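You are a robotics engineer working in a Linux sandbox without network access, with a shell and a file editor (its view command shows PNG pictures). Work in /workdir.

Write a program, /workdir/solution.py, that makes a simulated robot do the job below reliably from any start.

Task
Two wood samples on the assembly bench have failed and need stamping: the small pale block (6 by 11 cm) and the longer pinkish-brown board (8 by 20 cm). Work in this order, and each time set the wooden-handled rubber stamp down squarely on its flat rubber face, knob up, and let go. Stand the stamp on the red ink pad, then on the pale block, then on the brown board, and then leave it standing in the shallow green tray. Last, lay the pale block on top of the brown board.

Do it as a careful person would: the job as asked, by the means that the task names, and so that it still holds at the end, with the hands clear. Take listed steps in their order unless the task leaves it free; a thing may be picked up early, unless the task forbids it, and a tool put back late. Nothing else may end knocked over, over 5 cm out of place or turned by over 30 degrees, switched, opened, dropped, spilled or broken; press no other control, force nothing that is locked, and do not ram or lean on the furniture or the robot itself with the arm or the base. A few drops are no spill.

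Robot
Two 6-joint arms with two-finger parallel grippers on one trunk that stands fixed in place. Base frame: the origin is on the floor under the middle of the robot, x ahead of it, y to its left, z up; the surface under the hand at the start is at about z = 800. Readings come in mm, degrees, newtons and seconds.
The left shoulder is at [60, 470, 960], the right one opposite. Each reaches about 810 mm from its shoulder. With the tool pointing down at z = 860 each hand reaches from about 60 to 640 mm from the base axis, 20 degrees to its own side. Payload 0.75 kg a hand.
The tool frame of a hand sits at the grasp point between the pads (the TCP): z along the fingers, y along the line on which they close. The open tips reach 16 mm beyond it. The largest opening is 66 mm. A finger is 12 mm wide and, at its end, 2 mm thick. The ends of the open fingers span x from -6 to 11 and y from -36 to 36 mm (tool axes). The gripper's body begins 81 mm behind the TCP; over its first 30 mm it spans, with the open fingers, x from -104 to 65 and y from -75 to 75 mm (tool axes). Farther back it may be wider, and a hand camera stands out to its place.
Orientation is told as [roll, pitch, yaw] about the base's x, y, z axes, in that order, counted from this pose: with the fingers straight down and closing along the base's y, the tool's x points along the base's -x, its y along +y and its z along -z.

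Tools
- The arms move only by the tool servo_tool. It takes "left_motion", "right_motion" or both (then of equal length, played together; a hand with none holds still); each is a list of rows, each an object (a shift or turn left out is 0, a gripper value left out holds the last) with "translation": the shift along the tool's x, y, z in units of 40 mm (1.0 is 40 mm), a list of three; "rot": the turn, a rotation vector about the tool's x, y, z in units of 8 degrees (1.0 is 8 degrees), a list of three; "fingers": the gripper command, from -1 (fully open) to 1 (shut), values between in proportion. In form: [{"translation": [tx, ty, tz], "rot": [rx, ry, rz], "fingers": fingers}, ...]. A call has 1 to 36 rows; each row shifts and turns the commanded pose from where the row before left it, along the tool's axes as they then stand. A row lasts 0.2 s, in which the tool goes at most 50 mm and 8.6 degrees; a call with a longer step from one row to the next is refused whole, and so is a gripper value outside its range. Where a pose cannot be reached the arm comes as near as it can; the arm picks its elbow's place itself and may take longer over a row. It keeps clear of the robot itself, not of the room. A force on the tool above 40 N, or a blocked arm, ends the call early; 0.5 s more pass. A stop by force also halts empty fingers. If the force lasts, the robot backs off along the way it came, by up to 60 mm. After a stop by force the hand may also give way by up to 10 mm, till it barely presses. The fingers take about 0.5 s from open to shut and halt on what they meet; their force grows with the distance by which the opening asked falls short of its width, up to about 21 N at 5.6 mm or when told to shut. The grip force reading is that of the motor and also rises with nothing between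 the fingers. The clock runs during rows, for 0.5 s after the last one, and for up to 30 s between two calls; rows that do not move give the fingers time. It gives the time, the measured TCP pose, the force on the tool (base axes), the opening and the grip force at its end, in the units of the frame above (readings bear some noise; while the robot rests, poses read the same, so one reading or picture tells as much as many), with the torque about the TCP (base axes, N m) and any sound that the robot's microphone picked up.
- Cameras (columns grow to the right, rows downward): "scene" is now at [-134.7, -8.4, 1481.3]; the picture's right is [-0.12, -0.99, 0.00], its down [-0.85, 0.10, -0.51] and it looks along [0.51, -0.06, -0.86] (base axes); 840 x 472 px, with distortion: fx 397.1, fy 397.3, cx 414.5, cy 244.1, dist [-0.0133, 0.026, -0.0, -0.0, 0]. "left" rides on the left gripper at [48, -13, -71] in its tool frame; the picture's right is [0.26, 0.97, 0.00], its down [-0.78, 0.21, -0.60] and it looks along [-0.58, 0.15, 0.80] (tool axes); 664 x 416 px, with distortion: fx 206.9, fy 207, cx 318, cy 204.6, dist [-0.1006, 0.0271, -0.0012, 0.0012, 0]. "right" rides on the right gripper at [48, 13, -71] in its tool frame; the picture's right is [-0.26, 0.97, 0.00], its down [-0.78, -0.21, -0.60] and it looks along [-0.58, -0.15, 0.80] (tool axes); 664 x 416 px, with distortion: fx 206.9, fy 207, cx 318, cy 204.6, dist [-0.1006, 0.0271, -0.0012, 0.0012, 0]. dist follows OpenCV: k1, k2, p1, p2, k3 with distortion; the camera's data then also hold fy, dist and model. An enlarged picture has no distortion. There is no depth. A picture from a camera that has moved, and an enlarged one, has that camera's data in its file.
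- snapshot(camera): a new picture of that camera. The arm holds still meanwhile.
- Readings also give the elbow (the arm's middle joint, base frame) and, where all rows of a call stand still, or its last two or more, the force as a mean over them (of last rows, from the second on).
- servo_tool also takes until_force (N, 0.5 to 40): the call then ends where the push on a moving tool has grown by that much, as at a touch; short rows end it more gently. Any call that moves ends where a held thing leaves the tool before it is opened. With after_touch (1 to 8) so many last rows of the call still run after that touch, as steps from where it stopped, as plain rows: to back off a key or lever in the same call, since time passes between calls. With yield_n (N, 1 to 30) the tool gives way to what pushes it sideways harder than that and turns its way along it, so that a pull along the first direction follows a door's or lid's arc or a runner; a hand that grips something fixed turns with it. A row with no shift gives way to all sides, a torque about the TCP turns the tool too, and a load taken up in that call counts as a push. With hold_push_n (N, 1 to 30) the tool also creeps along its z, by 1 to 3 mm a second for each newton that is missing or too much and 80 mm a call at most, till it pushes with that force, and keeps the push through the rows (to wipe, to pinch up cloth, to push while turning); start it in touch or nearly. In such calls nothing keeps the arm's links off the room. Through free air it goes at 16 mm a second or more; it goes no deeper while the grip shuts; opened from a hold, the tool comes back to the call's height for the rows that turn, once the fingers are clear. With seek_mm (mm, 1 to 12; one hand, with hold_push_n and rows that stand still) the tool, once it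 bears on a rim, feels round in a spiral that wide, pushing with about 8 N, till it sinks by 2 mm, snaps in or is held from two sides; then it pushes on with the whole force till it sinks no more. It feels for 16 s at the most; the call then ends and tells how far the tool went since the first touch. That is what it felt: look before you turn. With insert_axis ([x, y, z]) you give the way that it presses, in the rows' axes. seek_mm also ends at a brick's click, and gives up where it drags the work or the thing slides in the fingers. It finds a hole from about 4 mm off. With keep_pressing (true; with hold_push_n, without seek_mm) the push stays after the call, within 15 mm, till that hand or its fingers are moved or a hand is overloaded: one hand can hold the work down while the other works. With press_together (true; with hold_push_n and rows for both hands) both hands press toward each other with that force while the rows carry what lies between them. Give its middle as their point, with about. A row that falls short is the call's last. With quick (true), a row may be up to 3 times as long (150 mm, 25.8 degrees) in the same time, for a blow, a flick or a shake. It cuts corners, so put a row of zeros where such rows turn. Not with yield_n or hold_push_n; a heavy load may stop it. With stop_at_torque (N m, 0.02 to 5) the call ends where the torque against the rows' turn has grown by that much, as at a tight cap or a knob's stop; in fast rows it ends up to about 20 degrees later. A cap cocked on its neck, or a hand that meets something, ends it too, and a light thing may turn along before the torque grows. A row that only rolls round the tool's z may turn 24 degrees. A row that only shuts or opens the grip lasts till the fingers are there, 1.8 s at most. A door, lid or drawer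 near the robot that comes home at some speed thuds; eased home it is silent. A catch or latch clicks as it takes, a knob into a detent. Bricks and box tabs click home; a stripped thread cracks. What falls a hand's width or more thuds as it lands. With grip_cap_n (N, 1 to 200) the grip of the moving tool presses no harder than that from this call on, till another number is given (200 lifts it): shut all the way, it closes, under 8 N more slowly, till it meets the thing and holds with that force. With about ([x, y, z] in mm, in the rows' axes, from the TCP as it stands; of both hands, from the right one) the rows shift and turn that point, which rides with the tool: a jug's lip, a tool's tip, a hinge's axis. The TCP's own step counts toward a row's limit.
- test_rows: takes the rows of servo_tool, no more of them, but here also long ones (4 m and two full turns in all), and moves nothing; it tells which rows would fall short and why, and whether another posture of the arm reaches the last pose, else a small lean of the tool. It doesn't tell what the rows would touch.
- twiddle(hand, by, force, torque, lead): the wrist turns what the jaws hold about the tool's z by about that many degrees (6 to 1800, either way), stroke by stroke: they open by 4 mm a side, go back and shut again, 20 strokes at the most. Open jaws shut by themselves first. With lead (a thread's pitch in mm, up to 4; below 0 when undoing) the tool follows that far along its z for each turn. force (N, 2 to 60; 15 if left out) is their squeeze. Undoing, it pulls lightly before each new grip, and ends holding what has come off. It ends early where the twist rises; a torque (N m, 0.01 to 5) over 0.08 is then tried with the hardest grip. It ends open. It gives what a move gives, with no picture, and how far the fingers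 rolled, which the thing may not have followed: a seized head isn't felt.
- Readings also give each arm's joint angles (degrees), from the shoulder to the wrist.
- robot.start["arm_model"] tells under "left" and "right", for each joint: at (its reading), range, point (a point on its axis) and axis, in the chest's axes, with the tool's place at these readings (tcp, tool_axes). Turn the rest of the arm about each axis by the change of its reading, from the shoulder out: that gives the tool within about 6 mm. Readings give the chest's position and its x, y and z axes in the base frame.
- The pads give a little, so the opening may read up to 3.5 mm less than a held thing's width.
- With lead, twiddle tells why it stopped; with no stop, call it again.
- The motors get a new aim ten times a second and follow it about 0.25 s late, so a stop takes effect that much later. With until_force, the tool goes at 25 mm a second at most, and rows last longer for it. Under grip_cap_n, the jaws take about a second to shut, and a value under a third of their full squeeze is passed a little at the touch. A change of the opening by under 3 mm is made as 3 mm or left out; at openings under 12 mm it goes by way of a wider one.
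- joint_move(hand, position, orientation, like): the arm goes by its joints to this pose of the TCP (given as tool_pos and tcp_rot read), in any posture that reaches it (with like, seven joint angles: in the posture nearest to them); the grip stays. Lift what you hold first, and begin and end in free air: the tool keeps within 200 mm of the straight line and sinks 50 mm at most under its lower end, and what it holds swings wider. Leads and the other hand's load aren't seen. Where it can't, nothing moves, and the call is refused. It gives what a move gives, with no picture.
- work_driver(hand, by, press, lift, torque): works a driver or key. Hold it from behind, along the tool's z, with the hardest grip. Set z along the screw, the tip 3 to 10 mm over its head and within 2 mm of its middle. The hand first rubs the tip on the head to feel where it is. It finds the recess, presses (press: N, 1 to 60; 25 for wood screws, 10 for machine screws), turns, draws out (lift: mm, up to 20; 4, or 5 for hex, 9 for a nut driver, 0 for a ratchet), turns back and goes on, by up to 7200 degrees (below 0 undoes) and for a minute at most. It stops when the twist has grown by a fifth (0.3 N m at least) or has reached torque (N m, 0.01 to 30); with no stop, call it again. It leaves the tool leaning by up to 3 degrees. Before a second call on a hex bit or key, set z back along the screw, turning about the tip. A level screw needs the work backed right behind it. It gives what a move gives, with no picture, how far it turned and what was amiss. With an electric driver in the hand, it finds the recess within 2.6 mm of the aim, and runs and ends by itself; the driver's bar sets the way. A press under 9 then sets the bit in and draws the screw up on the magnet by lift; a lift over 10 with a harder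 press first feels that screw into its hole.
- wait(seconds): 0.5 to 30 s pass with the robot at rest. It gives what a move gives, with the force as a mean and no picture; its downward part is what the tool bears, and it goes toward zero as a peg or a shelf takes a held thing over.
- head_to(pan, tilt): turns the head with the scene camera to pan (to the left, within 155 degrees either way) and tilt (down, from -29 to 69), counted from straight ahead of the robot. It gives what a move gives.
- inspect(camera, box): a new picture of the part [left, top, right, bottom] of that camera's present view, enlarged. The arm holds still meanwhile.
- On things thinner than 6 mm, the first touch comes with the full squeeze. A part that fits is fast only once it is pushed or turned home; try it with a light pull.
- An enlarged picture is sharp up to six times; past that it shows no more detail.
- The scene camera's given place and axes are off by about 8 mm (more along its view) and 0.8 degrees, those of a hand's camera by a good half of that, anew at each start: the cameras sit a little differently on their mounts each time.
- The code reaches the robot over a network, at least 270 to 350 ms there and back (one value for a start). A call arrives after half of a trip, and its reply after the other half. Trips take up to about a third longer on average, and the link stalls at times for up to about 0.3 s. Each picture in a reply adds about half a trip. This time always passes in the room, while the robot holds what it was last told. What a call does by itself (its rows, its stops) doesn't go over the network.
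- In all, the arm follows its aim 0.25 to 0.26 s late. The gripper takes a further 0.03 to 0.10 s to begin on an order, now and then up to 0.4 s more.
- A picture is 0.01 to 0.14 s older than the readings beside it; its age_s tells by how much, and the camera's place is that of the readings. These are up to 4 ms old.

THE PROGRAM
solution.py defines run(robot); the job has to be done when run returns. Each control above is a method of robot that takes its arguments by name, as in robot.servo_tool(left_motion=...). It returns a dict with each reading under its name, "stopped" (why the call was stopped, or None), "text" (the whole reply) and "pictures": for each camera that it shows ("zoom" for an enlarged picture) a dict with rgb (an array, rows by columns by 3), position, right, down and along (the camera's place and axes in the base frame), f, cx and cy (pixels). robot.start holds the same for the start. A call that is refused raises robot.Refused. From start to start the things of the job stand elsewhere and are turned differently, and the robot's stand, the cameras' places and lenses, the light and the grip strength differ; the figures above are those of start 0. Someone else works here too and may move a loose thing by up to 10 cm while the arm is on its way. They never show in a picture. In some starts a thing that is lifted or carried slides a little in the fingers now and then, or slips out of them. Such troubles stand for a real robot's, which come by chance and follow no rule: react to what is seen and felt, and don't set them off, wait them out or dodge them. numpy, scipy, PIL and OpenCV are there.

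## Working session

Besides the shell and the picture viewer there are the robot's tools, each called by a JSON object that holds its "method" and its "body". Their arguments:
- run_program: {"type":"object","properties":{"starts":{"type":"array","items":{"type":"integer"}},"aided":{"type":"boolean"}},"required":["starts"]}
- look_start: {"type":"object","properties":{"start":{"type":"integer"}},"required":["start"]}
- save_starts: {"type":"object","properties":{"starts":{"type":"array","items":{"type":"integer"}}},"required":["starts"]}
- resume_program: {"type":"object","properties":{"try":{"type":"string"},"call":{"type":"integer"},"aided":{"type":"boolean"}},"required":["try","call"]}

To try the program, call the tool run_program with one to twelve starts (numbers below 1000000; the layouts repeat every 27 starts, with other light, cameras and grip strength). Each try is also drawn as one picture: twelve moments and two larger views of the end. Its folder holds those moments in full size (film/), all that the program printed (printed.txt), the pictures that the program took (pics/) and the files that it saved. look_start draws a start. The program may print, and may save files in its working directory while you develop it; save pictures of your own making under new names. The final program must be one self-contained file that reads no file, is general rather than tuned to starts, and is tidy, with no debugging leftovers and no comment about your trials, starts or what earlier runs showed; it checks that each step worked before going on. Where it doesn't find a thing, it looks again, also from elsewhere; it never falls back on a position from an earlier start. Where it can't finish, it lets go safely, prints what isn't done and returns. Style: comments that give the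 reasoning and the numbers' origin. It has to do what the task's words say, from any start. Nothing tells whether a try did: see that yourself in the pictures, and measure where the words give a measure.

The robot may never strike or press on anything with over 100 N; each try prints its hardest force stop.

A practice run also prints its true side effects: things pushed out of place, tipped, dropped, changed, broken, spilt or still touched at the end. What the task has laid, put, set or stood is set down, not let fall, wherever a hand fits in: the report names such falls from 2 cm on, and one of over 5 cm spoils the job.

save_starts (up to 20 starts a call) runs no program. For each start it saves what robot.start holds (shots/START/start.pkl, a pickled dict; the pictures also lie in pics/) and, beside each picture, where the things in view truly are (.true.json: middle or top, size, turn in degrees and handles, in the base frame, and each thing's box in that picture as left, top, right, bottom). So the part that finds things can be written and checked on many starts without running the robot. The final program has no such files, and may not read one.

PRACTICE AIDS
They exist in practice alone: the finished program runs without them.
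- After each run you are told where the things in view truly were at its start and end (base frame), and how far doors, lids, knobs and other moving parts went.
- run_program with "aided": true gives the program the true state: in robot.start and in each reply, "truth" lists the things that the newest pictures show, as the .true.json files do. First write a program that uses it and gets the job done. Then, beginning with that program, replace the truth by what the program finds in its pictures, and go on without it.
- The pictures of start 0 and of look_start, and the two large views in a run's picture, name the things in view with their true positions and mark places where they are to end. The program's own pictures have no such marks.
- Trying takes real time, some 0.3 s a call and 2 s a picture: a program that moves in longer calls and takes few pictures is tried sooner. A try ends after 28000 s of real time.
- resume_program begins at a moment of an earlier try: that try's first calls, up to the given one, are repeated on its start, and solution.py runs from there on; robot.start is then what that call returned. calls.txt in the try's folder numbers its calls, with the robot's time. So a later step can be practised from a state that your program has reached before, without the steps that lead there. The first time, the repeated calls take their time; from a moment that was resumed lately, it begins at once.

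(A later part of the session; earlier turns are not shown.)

View /workdir/runs/017_start2008/d08.jpg

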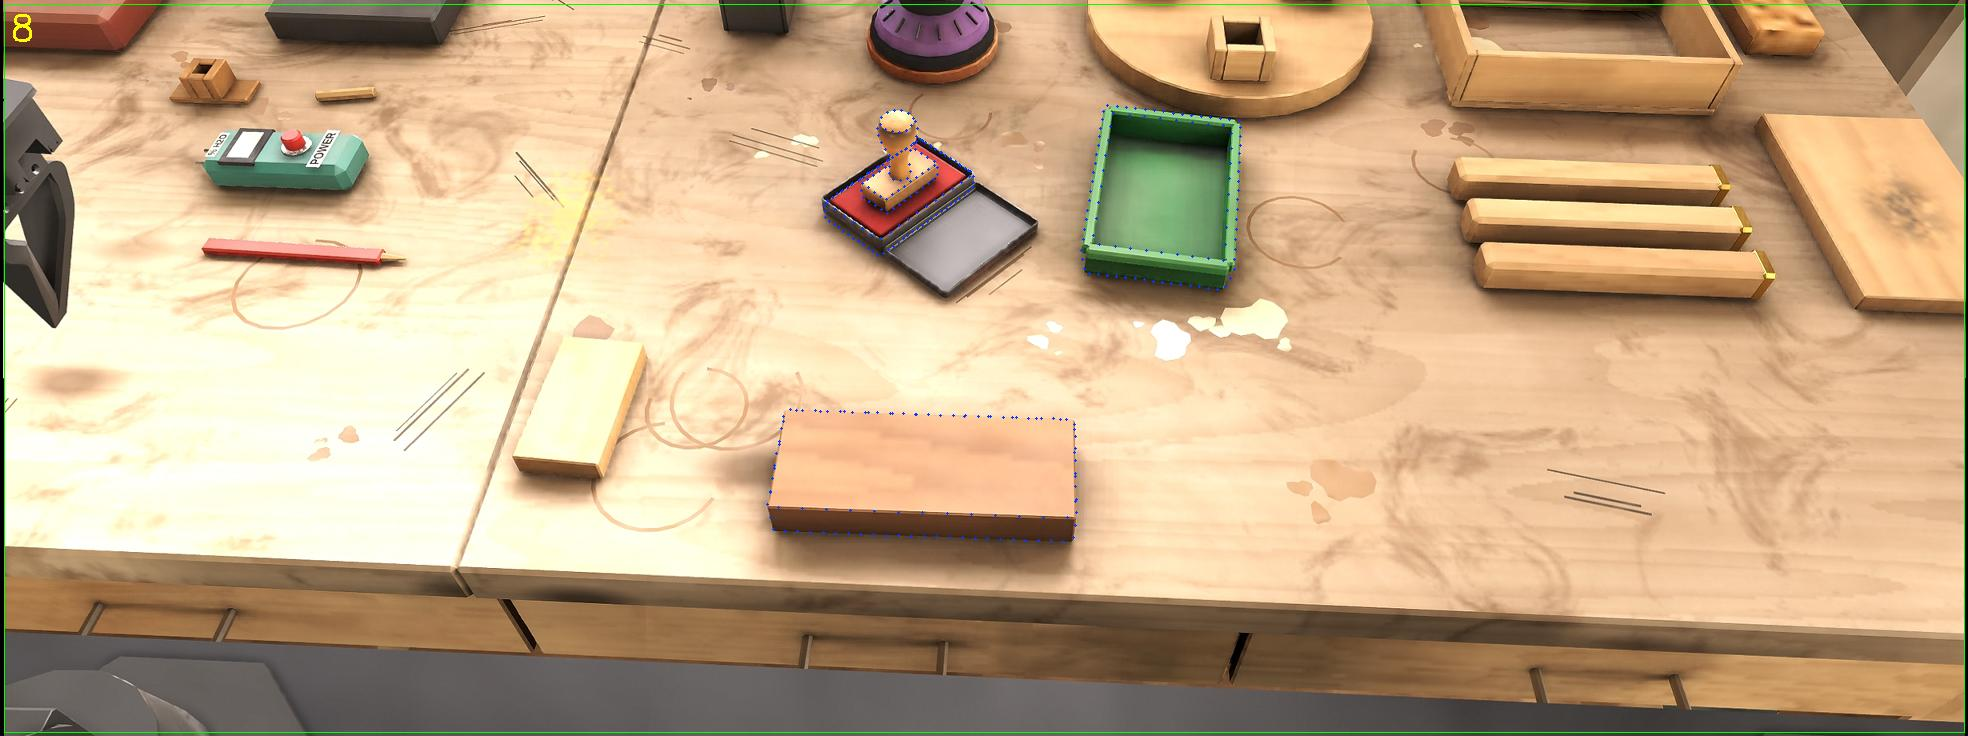

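```bash
cd /workdir; cat src/f_kinematics.py src/g_hand.py src/h_planning.py
```

```text
# ---------------------------------------------------------------------------
# The arm's joints
# ---------------------------------------------------------------------------

def swing(axis, start, end):
    """The angle about the axis that turns the start vectors toward the end vectors."""
    return np.degrees(np.arctan2(np.cross(start, end) @ axis,
                                 np.sum(start * end, -1) - (start @ axis) * (end @ axis)))


class Arm:
    """Tool poses from joint angles and back, for stacks of either.

    The first two axes meet in the shoulder and the last three in the wrist, so the wrist's
    place gives the first three angles and the tool's axes give the rest.
    """

    def __init__(self, start, side):
        model = start["arm_model"][side]
        moving = [k for k, (low, high) in enumerate(model["range"]) if high > low]
        chest = pose(start["chest position"], np.transpose(start["chest axes"]))
        self.home, self.limits = (np.array(model[key])[moving] for key in ("at", "range"))
        self.points = apply(chest, np.array(model["point"])[moving])
        self.axes = unit(np.array(model["axis"])[moving] @ chest[:3, :3].T)
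        self.tool = chest @ pose(model["tcp"], Rotation.from_matrix(np.transpose(model["tool_axes"])).as_matrix())
        self.shoulder, self.elbow, self.wrist = self.points[[1, 2, 4]]

    def turns(self, joint, angles):
        return turn(np.outer(angles, self.axes[joint]))

    def tools(self, angles):
        chain = np.eye(4)
        for joint, point in enumerate(self.points):
            axes = self.turns(joint, angles[:, joint] - self.home[joint])
            chain = chain @ pose(point - axes @ point, axes)
        return chain @ self.tool

    def stretch(self, tools):
        """The vectors from the shoulder to the wrist."""
        return (tools @ inverse(self.tool) @ np.append(self.wrist, 1))[..., :3] - self.shoulder

    def angles(self, tools):
        """The posture with the elbow up and the wrist bent forward, in which the arms start."""
        tools = np.reshape(tools, (-1, 4, 4))
        upper, fore = self.elbow - self.shoulder, self.wrist - self.elbow
        stretch = self.stretch(tools)

        def bend(length):
            cosine = (length ** 2 - upper @ upper - fore @ fore) / (2 * norm(upper) * norm(fore))
            return np.degrees(np.arccos(np.clip(cosine, -1, 1)))

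        def undo(joint, angles, vectors):
            return (vectors[:, None] @ self.turns(joint, angles))[:, 0]

        first = swing(self.axes[0], upper + fore, stretch)
        third = bend(norm(stretch)) - bend(norm(upper + fore))
        second = swing(self.axes[1], upper + self.turns(2, third) @ fore, undo(0, first, stretch))
        along, across = tools[:, :3, 2], tools[:, :3, 0]
        for joint, angles in enumerate((first, second, third)):
            along, across = undo(joint, angles, along), undo(joint, angles, across)
        fourth = swing(self.axes[3], self.tool[:3, 2], along)
        fifth = swing(self.axes[4], self.tool[:3, 2], undo(3, fourth, along))
        sixth = swing(self.axes[5], self.tool[:3, 0], undo(4, fifth, undo(3, fourth, across)))
        return (np.stack([first, second, third, fourth, fifth, sixth], -1) + self.home + 180) % 360 - 180


# ---------------------------------------------------------------------------
# A hand: moving it accurately in spite of soft joints, and looking through its camera
# ---------------------------------------------------------------------------

class Trouble(Exception):
    """A step didn't go as planned; it is begun again from a fresh look."""


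# Measured: a joint trails its command by this many degrees, whichever way it last turned.
FRICTION = np.array([0.1, 1.0, 0.5, 0.25, 0.3, 0.12])
OPEN, SHUT, OPENING = -1.0, 1.0, 66.0
# How far a hand may be from where it is read, and how much that changes with a new posture.
UNLOCATED = np.repeat((15, 4), 3)
DRIFT = np.repeat((6, 1.7), 3)

# One finger in tool axes, with y counted from its pad: the corners of its tip's outline as the
# hand's camera sees it, and a hull round all of it.
FINGERTIP = np.array([(14.1, 13.4, -12), (8.65, 0.3, 16.5), (-1.2, -0.1, 15.5), (-11, 2.6, -12)])
FINGER_HULL = np.array([(9, 0, 17), (-2, 0, 16), (25, 0, -35), (25, 30, -40), (22, 50, -55),
                        (-40, 0, -75), (-40, 80, -75), (20, 80, -75), (20, 0, -75)])
# The gripper's body as the robot's data give it, with the camera.
BODY = np.vstack([grid(169, 150, -81, 6) + (-19.5, 0, 0), grid(169, 150, -111, 3) + (-19.5, 0, 0),
                  [(66, y, -56) for y in (-35, 0, 35)]])
BALL = unit(np.array(list(itertools.product((-1, 0, 1), repeat=3))))


def both_fingers(points, width):
    return [(points + (0, width / 2, 0)) * (1, side, 1) for side in (-1, 1)]


def fingertip_edges(width):
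    points, directions = [], []
    for corners in both_fingers(FINGERTIP, width):
        for start, end, count in zip(corners, corners[1:], (14, 8, 14)):
            points += [start + share * (end - start) for share in np.linspace(0.15, 0.85, count)]
            directions += [unit(end - start)] * count
    return np.array(points), np.array(directions)


class Hand:
    def __init__(self, robot, side):
        self.robot, self.side = robot, side
        self.arm = Arm(robot.start, side)
        self.note(robot.start)
        self.aim = self.read  # the commanded pose, which rows are counted from
        self.heading = np.zeros(6)  # the way that each joint last turned
        self.sag = np.zeros(6)  # what else each joint lacks of its command
        self.error = np.zeros(6)  # the step from the pose as read to the true one
        self.located = None  # the joints' angles at which that was last measured
        self.given_mount = inverse(self.read) @ View(robot.start["pictures"][side]).pose
        self.mount = self.given_mount  # the camera in the tool's frame
        self.mount_found = False
        self.held, self.grip = None, None  # the thing in the fingers, and the tool's pose in its frame
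        self.engaged = False  # whether the fingers may be round or beside a thing

    @property
    def pose(self):
        return nudged(self.read, self.error)

    def note(self, reply):
        axes = Rotation.from_euler("xyz", reply[f"{self.side}_tcp_rot"], degrees=True).as_matrix()
        self.read = pose(reply[f"{self.side}_tool_pos"], axes @ DOWN)
        self.width = reply[f"{self.side}_gripper_width"]
        self.elbow = np.array(reply[f"{self.side}_elbow"])

    def hulls(self):
        """Convex parts that hold the whole arm, whose links are up to 10 cm thick."""
        wrist = self.arm.shoulder + self.arm.stretch(self.pose)
        shoulder, elbow, wrist = (joint + 55 * BALL for joint in (self.arm.shoulder, self.elbow, wrist))
        return [np.vstack([shoulder, elbow]), np.vstack([elbow, wrist]), np.vstack([wrist, apply(self.pose, BODY)]),
                *[apply(self.pose, hull) for hull in both_fingers(FINGER_HULL, self.width)]]

    def doubt(self, angles):
        """How far the error may be from the last one measured, in this posture."""
        if self.located is None:
            return UNLOCATED
        return DRIFT * min(1, 0.2 + norm(angles - self.located) / 130)

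    def angles(self, tools):
        return self.arm.angles(nudged(np.asarray(tools), -self.error))

    def send(self, rows):
        try:
            reply = self.robot.servo_tool(**{f"{self.side}_motion": rows})
        except self.robot.Refused as refusal:
            raise Trouble(f"the {self.side} arm refused a move: {refusal}") from refusal
        self.note(reply)
        if reply["stopped"]:
            self.aim, self.heading, self.sag = self.read, np.zeros(6), np.zeros(6)
            raise Trouble(f"the {self.side} arm stopped: {reply['stopped']}")

    def is_holding(self):
        # The knob is 32 mm wide, the neck 14 and the block 60; the pads give by up to 3.5.
        low, high = (10, 34) if self.held is STAMP else (55, 62)
        return self.held is not None and low < self.width < high

    def check_hold(self):
        if not self.is_holding():
            raise Trouble(f"the {self.held} isn't in the fingers")

    def set_fingers(self, value):
        self.send([{"fingers": value}, {"fingers": value}])

    def follow(self, path):
        """Passes through true poses, one a row, leading each joint by its friction and sag."""
        for first in range(0, len(path), 12):  # the sag changes with the reach, so it is taken anew
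            angles = self.angles([self.pose, *path[first:first + 12]])
            rounding = step_between(self.arm.tools(self.arm.angles(self.aim))[0], self.aim)
            commands, aims = [], [self.aim]
            for before, after in zip(angles, angles[1:]):
                # Under 0.1 degrees, about a millimetre, isn't worth taking up all the slack for.
                self.heading = np.clip(self.heading + (after - before) / 0.05, -1, 1)
                commands.append(after + self.sag + self.heading * FRICTION)
            for command in nudged(self.arm.tools(np.array(commands)), rounding):
                aims += line(aims[-1], command, 48, 8.2)  # a row takes 50 mm and 8.6 degrees
            self.send([{"translation": (step[:3, 3] / 40).tolist(), "rot": (turn_vector(step[:3, :3]) / 8).tolist()}
                       for step in inverse(aims[:-1]) @ aims[1:]])
            self.aim = aims[-1]
            self.sag = self.arm.angles(self.aim)[0] - self.arm.angles(self.read)[0] - self.heading * FRICTION
            log("   move", self.side, len(aims) - 1, "miss", step_between(self.pose, path[first:first + 12][-1]), "head", self.heading, "sag", self.sag)  # DEV

    def move(self, goal, pace=15):
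        """Goes straight to a true pose, by `pace` mm a row."""
        self.follow(line(self.pose, goal, pace, pace / 4))

    def is_at(self, goal, tolerance):
        """Whether the hand is within the tolerance (mm along the tool's x, y, z) and 2 degrees."""
        miss = step_between(self.pose, goal)
        return np.all(np.abs(miss[:3] @ goal[:3, :3]) < tolerance) and norm(miss[3:]) < 2

    def settle(self, goal, tolerance, pace=15):
        for _ in range(4):
            self.move(goal, pace)
            if self.is_at(goal, tolerance):
                return

    def travel(self, goal):
        """Goes to a distant pose in free air, turning the wrist the way round that its joints allow."""
        start, end = self.angles([self.pose, goal])
        count = int(max(norm(goal[:3, 3] - self.pose[:3, 3]) / 30, np.abs(end - start).max() / 6)) + 2
        path = nudged(self.arm.tools(np.linspace(start, end, count)), self.error)
        path[:, :3, 3] = np.linspace(self.pose[:3, 3], goal[:3, 3], count)
        self.follow(path[1:])

    def lower(self, goal, beyond):
        """Goes down to the goal, or up to `beyond` mm past it, till something holds the hand up.

        The force reading is mostly friction, so a touch is told by the hand's staying behind.
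        Returns how far above the goal the hand ends.
        """
        behind, stalls, free_sag = 0, 0, self.sag
        for _ in range(20):
            height = self.pose[2, 3] - goal[2, 3]
            step = min(height + beyond, max(3, height / 2))
            # 4 mm behind is a push of 4 to 12 N. Short of the goal, a joint may just stick for a step.
            if step < 1 or (behind > 4 if height < 3 else behind > 10 and stalls > 1):
                break
            self.move(nudged(goal, (height - step) * UP), 4)
            lag = self.pose[2, 3] - goal[2, 3] - (height - step)
            log(f"   lower {self.pose[2, 3] - goal[2, 3]:.1f} behind {behind + lag:.1f}")  # DEV
            if lag < step / 2:
                behind, stalls, free_sag = 0, 0, self.sag
            else:
                behind, stalls = behind + lag, stalls + 1
        if behind > 2:  # take the push off, or the hand would spring when the fingers open
            self.sag, self.heading = free_sag, np.zeros(6)
            self.follow([self.pose])
            self.sag = free_sag
        return self.pose[2, 3] - goal[2, 3]

    def view(self, picture=None):
        """What the camera shows, from where it is believed to be, with the fingers masked."""
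        view = View(picture or self.robot.snapshot(camera=self.side)["pictures"][self.side])
        read = view.pose @ inverse(self.given_mount)
        if picture is None:
            self.read = read
        tool = nudged(read, self.error)
        view.pose = tool @ self.mount
        view.clear = view.without([apply(tool, hull) for hull in both_fingers(FINGER_HULL, self.width)])
        return view

    def find_mount(self):
        """Corrects the camera's place on the hand, by where the fingertips show in its picture."""
        view = View(self.robot.snapshot(camera=self.side)["pictures"][self.side])
        view.pose = self.given_mount
        edges = fingertip_edges(self.width)
        spread = np.array([4, 4, 5, 0.3, 0.3, 0.3])  # as far as a hand's camera is said to be off
        best = max((fit_edges(view, lambda eye: edges, pose((x, y, 0)), spread, (10, 6, 4, 3, 3))
                    for x, y in itertools.product((-5, 0, 5), repeat=2)), key=lambda fit: fit.support)
        log("mount", self.side, step_between(np.eye(4), best.pose), round(best.support, 2))  # DEV
        if best.support > 0.7:
            self.mount, self.mount_found, self.located = inverse(best.pose) @ self.given_mount, True, None


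# ---------------------------------------------------------------------------
# Planning a transfer: which hand, how it holds the thing and how it sets it down
# ---------------------------------------------------------------------------

CARRY_Z = BENCH_Z + 46  # underside of a carried thing: 15 mm over the board and the tray's rim
BACK_OFF = 60  # from here the fingers are clear of the knob and the camera sees all round it

# Points on the open fingers in tool axes.
FINGERS = np.vstack(both_fingers(np.array([(-6, 3, 16), (11, 3, 16), (-12, 13, -12), (14, 13, -12),
                                           (-25, 42, -45), (25, 42, -45)]), OPENING))


def leaning(azimuth, lean):
    """Tool axes with the fingers leaning forward toward the azimuth, and closing level."""
    return turn((0, 0, azimuth)) @ turn((0, -lean, 0)) @ DOWN


def grips_for(shape):
    """Poses of the tool in the thing's frame, and what each costs."""
    grips = []
    if shape is STAMP:
        # The knob is round and widest 59 mm up, so the pads' middle can meet it from any side.
        # A lean adds reach, and 25 degrees give the camera its best view of the foot.
        # The steep ones also suit a fallen stamp, and are shallower so that the tips miss the bench.
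        for azimuth, lean in itertools.product(range(0, 360, 15), (5, 15, 25, 35, 43, 50, 56, 62, -50, -60)):
            grips.append((pose((0, 0, 59), leaning(azimuth, lean)) @ pose((-3, 0, -4 if abs(lean) < 50 else -7)),
                          ((lean - 25) / 25) ** 2))
        # These, on the knob or the neck, serve only to lay a fallen stamp down in a better way.
        for azimuth, sign, (height, lean) in itertools.product(
                (90, 270), (1, -1), ((59, 80), (59, 100), (59, 118), (59, 132), (32, 60), (32, 80), (32, 100))):
            grips.append((pose((0, 0, height), leaning(azimuth, sign * lean)) @ pose((-3, 0, -7)), 5.0))
    else:
        # The block fits between the fingers only across its width. Their tips stay 3 mm over its
        # underside, or 8 where it leans on something.
        for azimuth, lean, along, tips in itertools.product((0, 180), range(-30, 50, 10), range(-24, 25, 12), (3, 8)):
            grip = pose((along, 0, 0), leaning(azimuth, lean)) @ pose((-3, 0, -9))
            grips.append((nudged(grip, (tips - apply(grip, FINGERS)[:, 2].min()) * UP),
                          ((lean - 10) / 20) ** 2 + (along / 15) ** 2 + tips - 3))
    return [np.array(column) for column in zip(*grips)]


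def room_left(shape, target, place):
    """How far inside the target's standing room the thing's foot is, at a place in the target's frame."""
    foot = apply(place, rectangle(*shape.size[:2], 0))
    return np.min(target.size[:2] / 2 - np.abs(foot[:, :2]))


def places_on(shape, target, where):
    """Poses in which the thing stands well within the target, and what each costs."""
    places = []
    for along, yaw in itertools.product((-30, -10, 0, 10, 30), range(0, 360, 6)):
        place = upright(along, 0, target.size[2], yaw)
        askew = abs((yaw + 90) % 180 - 90)
        if room_left(shape, target, place) > 4.5 and askew in (0, 6, 12, 18, 30, 48, 66, 90):
            places.append((where @ place, np.sqrt(askew / 6) + askew / 30 + abs(along) / 10))
    return [np.array(column) for column in zip(*places)]


def distance_to(things, tools, points):
    """For each tool pose, how near these points of the hand come to any of the things."""
    nearest = np.full(len(tools), 100.0)
    for shape, place in things.items():
        local = inverse(place) @ tools
        local = points @ local[:, :3, :3].transpose(0, 2, 1) + local[:, None, :3, 3]
        for low, high in shape.boxes:
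            nearest = np.minimum(nearest, norm(local - np.clip(local, low, high)).min(1))
    return nearest


def penalty(value, easy, limit):
    """0 on the easy side, rising to 6 at the limit, and infinite beyond."""
    share = np.maximum((value - easy) / (limit - easy), 0)
    return np.where(share > 1, np.inf, 6 * share ** 2)


def strain(hand, tools, others):
    """The cost of each of these tool poses, infinite where it can't be taken."""
    angles = hand.angles(tools)
    # The arm is straight at 606 mm; near that, friction reads as a force that stops it.
    cost = penalty(norm(hand.arm.stretch(nudged(tools, -hand.error))), 510, 580)
    cost += penalty(angles[:, 4], 40, 12)  # a straight wrist must spin to follow a small turn
    cost += penalty(np.abs(angles[:, 3]), 0, 150) + (angles[:, 5] / 150) ** 2
    cost += penalty(np.minimum(angles - hand.arm.limits[:, 0], hand.arm.limits[:, 1] - angles).min(1), 20, 5)
    able = np.isfinite(cost)
    tools = tools[able]
    body, tips = ((tools[:, 2, :3] @ points.T).min(1) + tools[:, 2, 3] - BENCH_Z for points in (BODY, FINGERS))
    cost[able] += (penalty(body, 45, 18)  # the pad's lid and a pencil lie about as high as 17 mm
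                   + penalty(tips, 3, 0) + penalty(distance_to(others, tools, BODY), 25, 6)
                   + penalty(distance_to(others, tools, FINGERS), 8, 1) / 2)
    return cost


def carried(shape, grip, tool):
    """The tool's pose, raised or lowered till the thing in it is at carrying height."""
    return nudged(tool, (CARRY_Z - apply(tool @ inverse(grip), shape.corners)[:, 2].min()) * UP)


def route(hand, shape, grip, start, end, others):
    """Tool poses that carry the thing from over the start to over the end, or None.

    The way is straight, or bowed as little as it takes to pass the standing stamp.
    """
    start, end = carried(shape, grip, start), carried(shape, grip, end)
    straight = [start] + line(start, end, 15, 4)
    sideways = unit(np.cross(UP, end[:3, 3] - start[:3, 3]))
    underside = apply(inverse(grip), grid(*shape.size[:2], 0))
    for bow in (0, 40, -40, 80, -80, 130, -130):
        path = np.array([carried(shape, grip, nudged(tool, bow * np.sin(angle) * sideways))
                         for tool, angle in zip(straight, np.linspace(0, np.pi, len(straight)))])
        if (np.isfinite(strain(hand, path, others)).all() and distance_to(others, path, underside).min() > 12
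                and np.abs(np.diff(hand.angles(path), axis=0)).max() < 20):
            return path
    return None


Plan = namedtuple("Plan", "hand grip place cost")


def plan_transfer(hands, shape, where, grips, places, others):
    """The cheapest way to bring the thing from where it is to one of the places, or None."""
    (grips, grip_costs), (places, place_costs) = grips, places
    options = []
    for hand in hands:
        costs = grip_costs + strain(hand, where @ grips, others)
        able = np.flatnonzero(np.isfinite(costs))
        if len(able):
            puts = (places[:, None] @ grips[able]).reshape(-1, 4, 4)
            costs = strain(hand, puts, others).reshape(len(places), -1) + costs[able] + place_costs[:, None]
            options += [Plan(hand, grips[able[j]], places[i], costs[i, j]) for i, j in np.argwhere(costs < np.inf)]
    for plan in sorted(options, key=lambda option: option.cost)[:40]:
        if route(plan.hand, shape, plan.grip, where @ plan.grip, plan.place @ plan.grip, others) is not None:
            return plan
    return None
```

```bash
cd /workdir; cat src/i_bench.py src/j_job.py
```

```text
# ---------------------------------------------------------------------------
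# What stands where on the bench
# ---------------------------------------------------------------------------

# How far a pose may differ from a guess: (x, y, z) in mm, then turns about them in degrees.
FLAT = np.array([10, 10, 0.01, 0.01, 0.01, 8])
NEARLY_FLAT = np.array([10, 10, 1.5, 0.7, 0.7, 8])
ANY_HEIGHT = np.array([15, 15, 15, 1, 1, 8])
ANY_WAY = np.array([8, 8, 8, 15, 15, 15])

# How things may lie after a slip, with their middles over the origin. The stamp falls on its knob
# and a long side of its foot; the block may lean on an edge 15 or 30 mm high.
FALLEN = pose((0, 39, 15), turn((89, 0, 0)))
MISHAPS = {STAMP: [(FALLEN, FLAT), (FALLEN, ANY_WAY)],
           BLOCK: [(pose((0, 0, height), turn(tilt)), ANY_WAY)
                   for height, tilt in ((7, (14, 0, 0)), (14, (28, 0, 0)), (12, (0, 13, 0)))]}


def has_fallen(place):
    return tilt_of(place) > 60


def top_of(shape, place):
    return apply(place, shape.corners)[:, 2].max()


class Bench:
    def __init__(self, robot):
        self.robot = robot
        self.things = {}  # shape: pose
        self.lost = {}  # shape: where it was before it went missing
        self.map = None
        self.camera = None  # the scene camera's true pose
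        self.correction = np.zeros(6)  # the step from its given pose to that

    def others(self, *shapes):
        return {shape: place for shape, place in self.things.items() if shape not in shapes}

    # --- The scene camera ---

    def enlarged(self, middle):
        """A picture, enlarged 3.8 times, round a direction given as slopes to the camera's axis."""
        lens = self.robot.start["pictures"]["scene"]
        box = (middle + np.outer((-1, 1), (0.28, 0.157))) * lens["f"] + (lens["cx"], lens["cy"])
        return self.robot.inspect(camera="scene", box=box.ravel().round().tolist())["pictures"]["zoom"]

    def corrected(self, picture):
        view = View(picture)
        self.camera = view.pose = nudged(view.pose, self.correction)
        return view

    def overview(self):
        """Six enlarged pictures joined into one of the whole work area."""
        focal, size = 1500.0, (2460, 920)
        joined = np.zeros((*size[::-1], 3), np.uint8)
        for tile in map(self.enlarged, itertools.product((-0.54, 0, 0.54), (-0.15, 0.15))):
            scale = focal / tile["f"]
            mapping = [[scale, 0, size[0] / 2 - scale * tile["cx"]], [0, scale, size[1] / 2 - scale * tile["cy"]]]
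            cv2.warpAffine(tile["rgb"], np.array(mapping), size, joined, borderMode=cv2.BORDER_TRANSPARENT)
        return self.corrected(dict(tile, rgb=joined, f=focal, cx=size[0] / 2, cy=size[1] / 2))

    def closeup(self, shape):
        ray = apply(inverse(self.camera), self.things[shape][:3, 3])
        return self.corrected(self.enlarged(np.clip(ray[:2] / ray[2], (-0.7, -0.4), (0.7, 0.4))))

    # --- Finding things ---

    def lowered(self, shape, points):
        """The points, each put on the bench or on what the thing would stand on there."""
        points = points * (1, 1, 0) + BENCH_Z * UP
        for other, place in self.others(shape, STAMP).items():
            if shape in CARRIED:
                inside = np.all(np.abs(apply(inverse(place), points)[:, :2]) < other.size[:2] / 2, axis=1)
                points[inside, 2] = np.maximum(points[inside, 2], place[2, 3] + other.size[2])
        return points

    def fit(self, view, shape, guess, spread, slack=5):
        """The fit of a thing that rests within about slack mm of the guess; higher ones may hide it."""
        tilted = tilt_of(guess) > 4
        if not tilted:
            guess = upright(*self.lowered(shape, guess[None, :3, 3])[0], yaw_of(guess))
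        higher = {other: place for other, place in self.others(shape).items()
                  if top_of(other, place) > top_of(shape, guess) + 5}
        finder = Finder(view, view.without(bodies(higher)))
        return likeliest(shape, finder.refine(shape, guess, spread, slack),
                         [finder.refine(shape, guess, ANY_WAY, slack)] if tilted else [])

    def search(self, view, shape, spread, near, radius):
        """The best fit of a thing within the radius of a point, whatever it rests on."""
        finder = Finder(view, view.without(bodies(self.others(*SHAPES[:SHAPES.index(shape) + 1]))))
        spots = np.float64(bench_points(*WORK_AREA, 4).reshape(-1, 3))
        spots = self.lowered(shape, spots[norm(spots - near) < radius])
        return likeliest(shape, finder.search(shape, spots, np.eye(4), spread),
                         (finder.search(shape, spots, *mishap) for mishap in MISHAPS.get(shape, [])))

    def find(self, view, shape, spread):
        """Looks for the thing where it last was, then round there, then wherever it may be; True if found."""
        last = self.lost[shape] = self.things.pop(shape, self.lost.get(shape))
        fit = Fit(np.eye(4), 0.0, 0.0)
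        if last is not None:
            fit = self.fit(view, shape, last, spread)
            if fit.seen > 0.25 and norm(fit.pose[:3, 3] - last[:3, 3]) < 5:
                fit = fit._replace(seen=1.0)  # just where it was, what is hidden isn't held against it
            if merit(fit) < SURE:  # things are moved by 10 cm at most
                fit = max(fit, self.search(view, shape, spread, last[:3, 3], 130), key=merit)
        if merit(fit) < shape.least_merit and (last is None or shape in CARRIED):
            fit = self.search(view, shape, spread, 0, np.inf)
        log("survey", shape, show(fit.pose), f"{fit.support:.2f} {fit.seen:.2f}")  # DEV
        if merit(fit) >= shape.least_merit:
            self.things[shape] = fit.pose
        return shape in self.things

    def find_all(self, view, spread=FLAT):
        """Finds the things from the top down, so that what stands on each is known and can be masked."""
        for shape in reversed(SHAPES):
            self.find(view, shape, spread)
        dump(view, self.things)  # DEV
        self.map = BenchMap(view, view.without(bodies(self.things), 6))

    # --- Where the cameras truly are ---

    def locate(self, view, spread):
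        """Corrects a hand's view by the bench's grain; returns the mask of the bare bench, or None."""
        guess = view.pose
        # The things' masks fit only once the camera's pose is about right, so it takes two goes.
        for _ in range(2):
            before, mask = view.pose, view.without(bodies(self.things))
            if not self.map.locate(view, mask, guess, spread):
                return None
            if np.all(np.abs(step_between(before, view.pose)) < (3, 3, 3, 1, 1, 1)):
                break
        return mask

    def level(self, view, hand_views):
        """Corrects the scene camera's tilt and height, which are given about 1 degree and 1 cm off.

        A tilt skews the map, so that no pose of a hand's camera can match it; the height follows
        from how large the two wood samples look.
        """
        matches = [(other.pose, *self.map.match(other, mask, 5, 16))
                   for other in hand_views if (mask := self.locate(other, UNLOCATED)) is not None]

        def misses(values):
            gaps = [values[:2] / 0.8]
            for (camera, rays, mapped, weights), step in zip(matches, values[2:].reshape(-1, 6)):
                camera = nudged(camera, step)
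                gap = (on_bench(camera[:3, 3], rays @ camera[:3, :3].T)
                       - on_bench(view.eye, (mapped - view.eye) @ turn((*values[:2], 0)).T))
                gaps.append(np.einsum("nij,nj->ni", weights, gap).ravel())
            return np.concatenate(gaps)

        tilt = least_squares(misses, np.zeros(2 + 6 * len(matches)), loss="cauchy").x[:2]
        given, view.pose = view.pose, nudged(view.pose, (0, 0, 0, *tilt, 0))
        finder, heights = Finder(view, view.clear), []
        for shape in set(SAMPLES) & set(self.things):
            guess = upright(*apply(view.pose @ inverse(given), self.things[shape][:3, 3]), yaw_of(self.things[shape]))
            heights.append(finder.fit(shape, guess, ANY_HEIGHT * (1, 1, 1, 0, 0, 1), 3).pose[2, 3] - BENCH_Z)
        view.pose = nudged(view.pose, -np.mean(heights or 0) * UP)
        self.correction = step_between(given, view.pose)
        self.things, self.lost = {}, {}  # they were placed by the uncorrected camera
        log("level", len(matches), self.correction, heights)  # DEV

    # --- Places ---

    def free_places(self, shape):
        """Poses for the thing on bare bench or where it is now, the nearest first."""
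        where = self.things[shape]
        spots = np.vstack([where[:3, 3] * (1, 1, 0) + BENCH_Z * UP,
                           bench_points((280, -260), (540, 340), 50).reshape(-1, 3)])
        spots = spots[np.argsort(norm(spots - where[:3, 3]))]
        rests = [FALLEN, np.eye(4)] if has_fallen(where) else [np.eye(4)]
        for spot, rest, yaw in itertools.product(spots, rests, range(0, 360, 30)):
            place = upright(*spot, yaw)
            foot = grid(*np.ptp(apply(rest, shape.corners)[:, :2], axis=0) + 30, 0, 9)
            points = apply(place, foot)
            bare = sample(np.uint8(self.map.bare), (points[:, :2] - MAP_CORNER)[:, ::-1]) > 0
            own = distance_to({shape: where}, pose(points), np.zeros((1, 3))) < 25
            if (bare | own).mean() > 0.95 and distance_to(self.others(shape), place[None], foot)[0] > 5:
                yield place @ rest

    def room_on(self, shape, target):
        """How far inside the target's rim the thing stands; below 0 if it doesn't stand flat on it."""
        place = inverse(self.things[target]) @ self.things[shape]
        if tilt_of(place) > 5 or abs(place[2, 3] - target.size[2]) > 8:
            return -np.inf
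        return room_left(shape, target, place)

    def stands_on(self, shape, target):
        return shape in self.things and target in self.things and self.room_on(shape, target) > -2


# ---------------------------------------------------------------------------
# The job
# ---------------------------------------------------------------------------

STEPS = [(STAMP, PAD), (STAMP, BLOCK), (STAMP, BOARD), (STAMP, TRAY), (BLOCK, BOARD)]
TRAVEL_Z = BENCH_Z + 160  # the open fingers pass 35 mm over the stamp where it stands on the board
AWKWARD = 10  # the cost of a plan that is near more than one limit
ATTEMPTS = 10  # at each step


class Job:
    def __init__(self, robot):
        self.robot = robot
        self.hands = [Hand(robot, side) for side in ("left", "right")]
        self.bench = Bench(robot)
        self.undone = list(STEPS)
        self.busy = set(self.hands)  # the hands that are over the bench
        self.origin = None  # where the held thing was taken from
        self.released_on = None  # the target on which a thing was last let go

    # --- Getting about ---

    def overhead(self, hand, tool):
        """A pose at travelling height over the given one, drawn toward the shoulder if it is far out."""
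        tool = nudged(tool, max(0, TRAVEL_Z - tool[2, 3]) * UP)
        stretch = hand.arm.stretch(nudged(tool, -hand.error))
        excess = norm(stretch[:2]) - np.sqrt(570 ** 2 - stretch[2] ** 2)
        return nudged(tool, -max(0, excess) * unit(stretch[:2]))

    def rise(self, hand):
        if hand.pose[2, 3] < TRAVEL_Z - 15:
            hand.move(self.overhead(hand, hand.pose), 25)

    def park(self, hands):
        """Takes these hands to where they neither hide the bench nor are in the other's way."""
        for hand in [hand for hand in hands if hand in self.busy]:
            self.rise(hand)
            hand.travel(pose(hand.arm.shoulder + (160, 0, 120), DOWN))
            self.busy.remove(hand)

    def go_to(self, hand, tool):
        """Brings an empty hand to this pose, over the top of everything."""
        self.park([other for other in self.hands if other is not hand])
        self.busy.add(hand)
        self.rise(hand)
        hand.travel(self.overhead(hand, tool))
        hand.move(tool, 20)

    # --- Looking ---

    def survey(self):
        """Finds all things with the arms out of the way."""
        self.park(self.hands)
        if self.bench.map is None:
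            self.calibrate()
        else:
            self.bench.find_all(self.bench.overview())

    def calibrate(self):
        """The first survey, which also measures how far the cameras and the hands are off."""
        self.robot.head_to(pan=3, tilt=51)  # has the whole work area in the overview
        for hand in self.hands:
            hand.find_mount()
        view, pictures = self.bench.overview(), self.robot.start["pictures"]
        self.bench.find_all(view, ANY_HEIGHT)  # till the camera is corrected, things may seem to float
        self.bench.level(view, [hand.view(pictures[hand.side]) for hand in self.hands])
        self.bench.find_all(view)
        for hand in self.hands:
            self.look(hand, pictures[hand.side])

    def hunt(self, shapes):
        """Looks through the hands' cameras for any of these things that the overview didn't show."""
        for (ahead, inward), hand in itertools.product(((280, 290), (420, 290), (260, 440), (300, 80)), self.hands):
            missing = [shape for shape in shapes if shape not in self.bench.things]
            if missing:
                spot = hand.arm.shoulder + (ahead, -inward * np.sign(hand.arm.shoulder[1]), 30)
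                self.go_to(hand, pose(spot, DOWN))
                view = self.look(hand)
                for shape in missing:
                    self.bench.find(view, shape, NEARLY_FLAT)
                dump(view, self.bench.things)  # DEV
        for shape in set(shapes) - set(self.bench.things):
            raise Trouble(f"the {shape} is nowhere to be seen")

    def look(self, hand, picture=None):
        """A picture from the hand's camera, by which the hand's true pose is corrected as well."""
        view = hand.view(picture)
        tool = view.pose @ inverse(hand.mount)
        read = nudged(tool, -hand.error)
        angles = hand.arm.angles(read)[0]
        if hand.held:
            self.bench.things[hand.held] = tool @ inverse(hand.grip)
        if self.bench.locate(view, hand.doubt(angles)) is not None:
            hand.error, hand.located = step_between(read, view.pose @ inverse(hand.mount)), angles
        log("  look", hand.side, hand.located is angles, "error", hand.error, "q", angles)  # DEV
        return view

    def sight(self, hand, shape):
        """Measures where a resting thing is, through the camera of the hand that is to take it."""
        view, guess = self.look(hand), self.bench.things[shape]
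        fit = max((self.bench.fit(view, shape, guess, NEARLY_FLAT, slack) for slack in (5, 12)), key=merit)
        log("  sight", shape, step_between(guess, fit.pose), f"{fit.support:.2f} {fit.seen:.2f}")  # DEV
        dump(view, {**self.bench.things, shape: fit.pose})  # DEV
        if fit.support < shape.least_merit or fit.seen < 0.4:
            self.bench.find(view, shape, NEARLY_FLAT)  # a second viewpoint gives the next survey a lead
            raise Trouble(f"the {shape} isn't where it was")
        self.bench.things[shape] = fit.pose
        if norm(step_between(guess, fit.pose)[3:5]) > 5:
            raise Trouble(f"the {shape} is tilted otherwise than the grip was chosen for")

    def sight_held(self, hand):
        """Measures how the thing sits in the fingers, where it may have slid or swung."""
        view = self.look(hand)
        shape, guess = hand.held, hand.pose @ inverse(hand.grip)
        finder, closing = Finder(view, view.clear), hand.pose[:3, 1]
        fit = finder.fit(shape, guess, ANY_WAY / 2, 4)
        if fit.support < SURE:
            slid = [nudged(hand.pose, np.append(-drop * UP, angle * closing)) @ inverse(hand.grip)
                    for drop in (0, 6, 12) for angle in range(-36, 37, 12)]
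            fit = max([fit] + [finder.fit(shape, other, ANY_WAY / 2, 5) for other in slid], key=merit)
        log("  held", shape, step_between(guess, fit.pose), f"{fit.support:.2f} {fit.seen:.2f}", hand.width)  # DEV
        if fit.support < SURE or norm(step_between(guess, fit.pose)) > 4: dump(view, {**self.bench.things, shape: fit.pose})  # DEV
        if fit.support < 0.5:
            raise Trouble(f"the {shape} isn't to be seen in the fingers")
        self.bench.things[shape], hand.grip = fit.pose, inverse(fit.pose) @ hand.pose

    def past_arm(self, view, hand):
        """Masks the arm, and what it holds, in a view from the scene camera."""
        self.bench.things[hand.held] = hand.pose @ inverse(hand.grip)
        view.clear = view.without(hand.hulls())
        return view

    def has_moved(self, target, hand):
        """Whether what shows of the target past the arm is elsewhere than before; its new place is noted."""
        bench = self.bench
        view, place = self.past_arm(bench.closeup(target), hand), bench.things[target]
        fit = bench.fit(view, target, place, FLAT / 10, 2)
        log("  check", target, step_between(place, fit.pose), f"{fit.support:.2f} {fit.seen:.2f}")  # DEV
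        dump(view, self.bench.things)  # DEV
        if fit.seen < 0.15 or (fit.support > 0.6 and norm(step_between(place, fit.pose)) < 5):
            return False
        if not bench.find(self.past_arm(bench.overview(), hand), target, FLAT):
            raise Trouble(f"the {target} isn't where it was")
        return norm(step_between(place, bench.things[target])) > 7  # a fit to a twin edge is off by less

    # --- Taking, carrying and setting down ---

    def fetch(self, hand, shape, grip):
        """Takes hold of the thing and lifts it."""
        things = self.bench.things
        self.go_to(hand, things[shape] @ grip @ pose((0, 0, -BACK_OFF)))
        if not hand.mount_found:
            hand.find_mount()
        self.sight(hand, shape)
        hand.engaged = True
        # An off-centre grip would tip the stamp, and the block leaves the fingers 3 mm on each side.
        # So the hand lines up round the knob, or with its tips 6 mm over the block.
        tolerance, above = np.array([2.5, 1.0, 2.5]), 0 if shape is STAMP else 21
        for _ in range(4):
            hand.settle(nudged(things[shape] @ grip, above * UP), tolerance, 12)
            self.sight(hand, shape)
            log("  grasp miss", step_between(hand.pose, nudged(things[shape] @ grip, above * UP))[:3] @ hand.pose[:3, :3])  # DEV
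            if hand.is_at(nudged(things[shape] @ grip, above * UP), 1.3 * tolerance):
                break
        if above and hand.lower(things[shape] @ grip, 0) > 4:
            raise Trouble(f"a finger came down on the {shape}")
        hand.held, hand.grip, self.origin = shape, inverse(things[shape]) @ hand.pose, things[shape]
        self.released_on = None
        hand.set_fingers(SHUT)
        log("  width", hand.width)  # DEV
        hand.check_hold()
        hand.settle(carried(shape, hand.grip, hand.pose), 4, 10)
        hand.check_hold()
        self.sight_held(hand)

    def carry(self, hand, place):
        """Carries the held thing till it is over the place."""
        path = route(hand, hand.held, hand.grip, hand.pose, place @ hand.grip, self.bench.others(hand.held))
        if path is None:
            raise Trouble(f"there is no way to carry the {hand.held} to its place")
        hand.follow(path)
        hand.check_hold()

    def set_down(self, hand, place, target=None):
        """Stands the held thing at the place and lets go; False, still holding it, if the target has gone."""
        self.carry(hand, place)
        if target and self.has_moved(target, hand):
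            return False
        self.sight_held(hand)
        hand.settle(nudged(place @ hand.grip, 10 * UP), 2.5, 8)
        self.sight_held(hand)  # the last chance to allow for a slide in the fingers
        log("  place miss", step_between(hand.pose, place @ hand.grip))  # DEV
        gap = hand.lower(place @ hand.grip, 12)
        log("  gap", gap, step_between(hand.pose, place @ hand.grip))  # DEV
        hand.check_hold()
        if target and self.has_moved(target, hand):
            return False
        if not -9 < gap < 8:  # heights are known to about 5 mm, and the lowest thing is 14 mm high
            raise Trouble(f"the {hand.held} didn't touch down at the expected height")
        self.released_on = target
        self.let_go(hand)
        return True

    def deliver(self, hand, place, target):
        """Sets the held thing down, and follows the target if that is moved meanwhile."""
        shape, bench = hand.held, self.bench
        for _ in range(3):
            if self.set_down(hand, place, target):
                return
            hand.move(carried(shape, hand.grip, hand.pose), 10)
            plan = plan_transfer([hand], shape, bench.things[shape], (hand.grip[None], np.zeros(1)),
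                                 places_on(shape, target, bench.things[target]), bench.others(shape))
            if plan is None:
                raise Trouble(f"the {target} has been moved out of this grip's reach")
            place = plan.place
        raise Trouble(f"the {target} keeps moving")

    def let_go(self, hand):
        """Opens the fingers and draws them back, clear of whatever is between them."""
        if hand.held:
            self.bench.things[hand.held] = hand.pose @ inverse(hand.grip)
        hand.held = None
        if hand.width < OPENING - 3:
            hand.set_fingers(OPEN)
        hand.move(hand.pose @ pose((0, 0, -BACK_OFF)), 12)
        hand.engaged = False

    def put_back(self, hand):
        """Sets the held thing down where it came from, or else on bare bench, or else where it is."""
        for place in itertools.chain([self.origin], itertools.islice(self.bench.free_places(hand.held), 60)):
            with suppress(Trouble):
                hand.check_hold()
                self.set_down(hand, place)
            if not hand.is_holding():
                return
        hand.lower(nudged(carried(hand.held, hand.grip, hand.pose), (BENCH_Z - CARRY_Z) * UP), 12)

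    def empty_hands(self):
        for hand in self.hands:
            if hand.is_holding():
                self.put_back(hand)
            if hand.engaged:
                self.let_go(hand)

    # --- Steps ---

    def plan(self, shape, target, failed):
        """A plan and where it leads: to the target, or to None, the bench, for a better grip.

        Grips like those that have failed, given as the tool's poses, are avoided.
        """
        bench = self.bench
        where, others = bench.things[shape], bench.others(shape)
        grips, costs = grips_for(shape)
        for tool in failed:
            costs += [2 * np.exp(-norm(step_between(tool, where @ grip) / 25) ** 2) for grip in grips]

        def best(start, places):
            return plan_transfer(self.hands, shape, start, (grips, costs), places, others)

        places = places_on(shape, target, bench.things[target])
        direct, relay = best(where, places), None
        # An inked stamp would mark the bench, so standing it there is a last resort.
        if not direct or (direct.cost > AWKWARD and (shape is BLOCK or has_fallen(where))):
            limit = direct.cost - 4 if direct else np.inf
            for place in itertools.islice(bench.free_places(shape), 300):
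                marks = shape is STAMP and not has_fallen(place)
                first = best(where, (place[None], np.array([AWKWARD * marks])))
                second = first and first.cost < limit and best(place, places)
                if second and second.cost < limit:
                    relay, limit = first, max(first.cost, second.cost) - 1
                    if limit < AWKWARD / 2:
                        break
        if not (direct or relay):
            raise Trouble(f"no hand can bring the {shape} to the {target}")
        return (relay, None) if relay else (direct, target)

    def do(self, shape, target):
        """Does one step and sees that it is done, beginning again whenever something goes wrong."""
        self.released_on, failed = None, []
        for attempt in range(ATTEMPTS):
            try:
                if attempt or self.busy:
                    self.empty_hands()
                    self.survey()
                self.hunt((shape, target))
                log("room", self.released_on, self.bench.room_on(shape, target))  # DEV
                if self.released_on is target and self.bench.stands_on(shape, target):
                    return True
                plan, goal = self.plan(shape, target, failed)
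                log("plan", shape, goal, plan.hand.side, f"{plan.cost:.1f}", show(self.bench.things[shape] @ plan.grip), show(plan.place @ plan.grip))  # DEV
                failed.append(self.bench.things[shape] @ plan.grip)  # it counts only if there is another attempt
                self.fetch(plan.hand, shape, plan.grip)
                self.deliver(plan.hand, plan.place, goal)
            except Trouble as trouble:
                log("TROUBLE", trouble)  # DEV
                print(f"{shape} to {target}: {trouble}")
        return False

    def work(self):
        """Does the steps in their order, and the last two again if what they did hasn't held."""
        for _ in range(3):
            while self.undone:
                if not self.do(*self.undone[0]):
                    return
                self.undone.pop(0)
            self.undone = [step for step in STEPS[-2:] if not self.bench.stands_on(*step)]


def run(robot):
    robot = Logged(robot)  # DEV
    job = Job(robot)
    try:
        job.work()
    finally:
        log("undone", [tuple(map(str, step)) for step in job.undone])  # DEV
        for shape, target in job.undone:
            print(f"Not done: {shape} on {target}")
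        with suppress(Trouble):
            job.empty_hands()
            job.park(job.hands)
```

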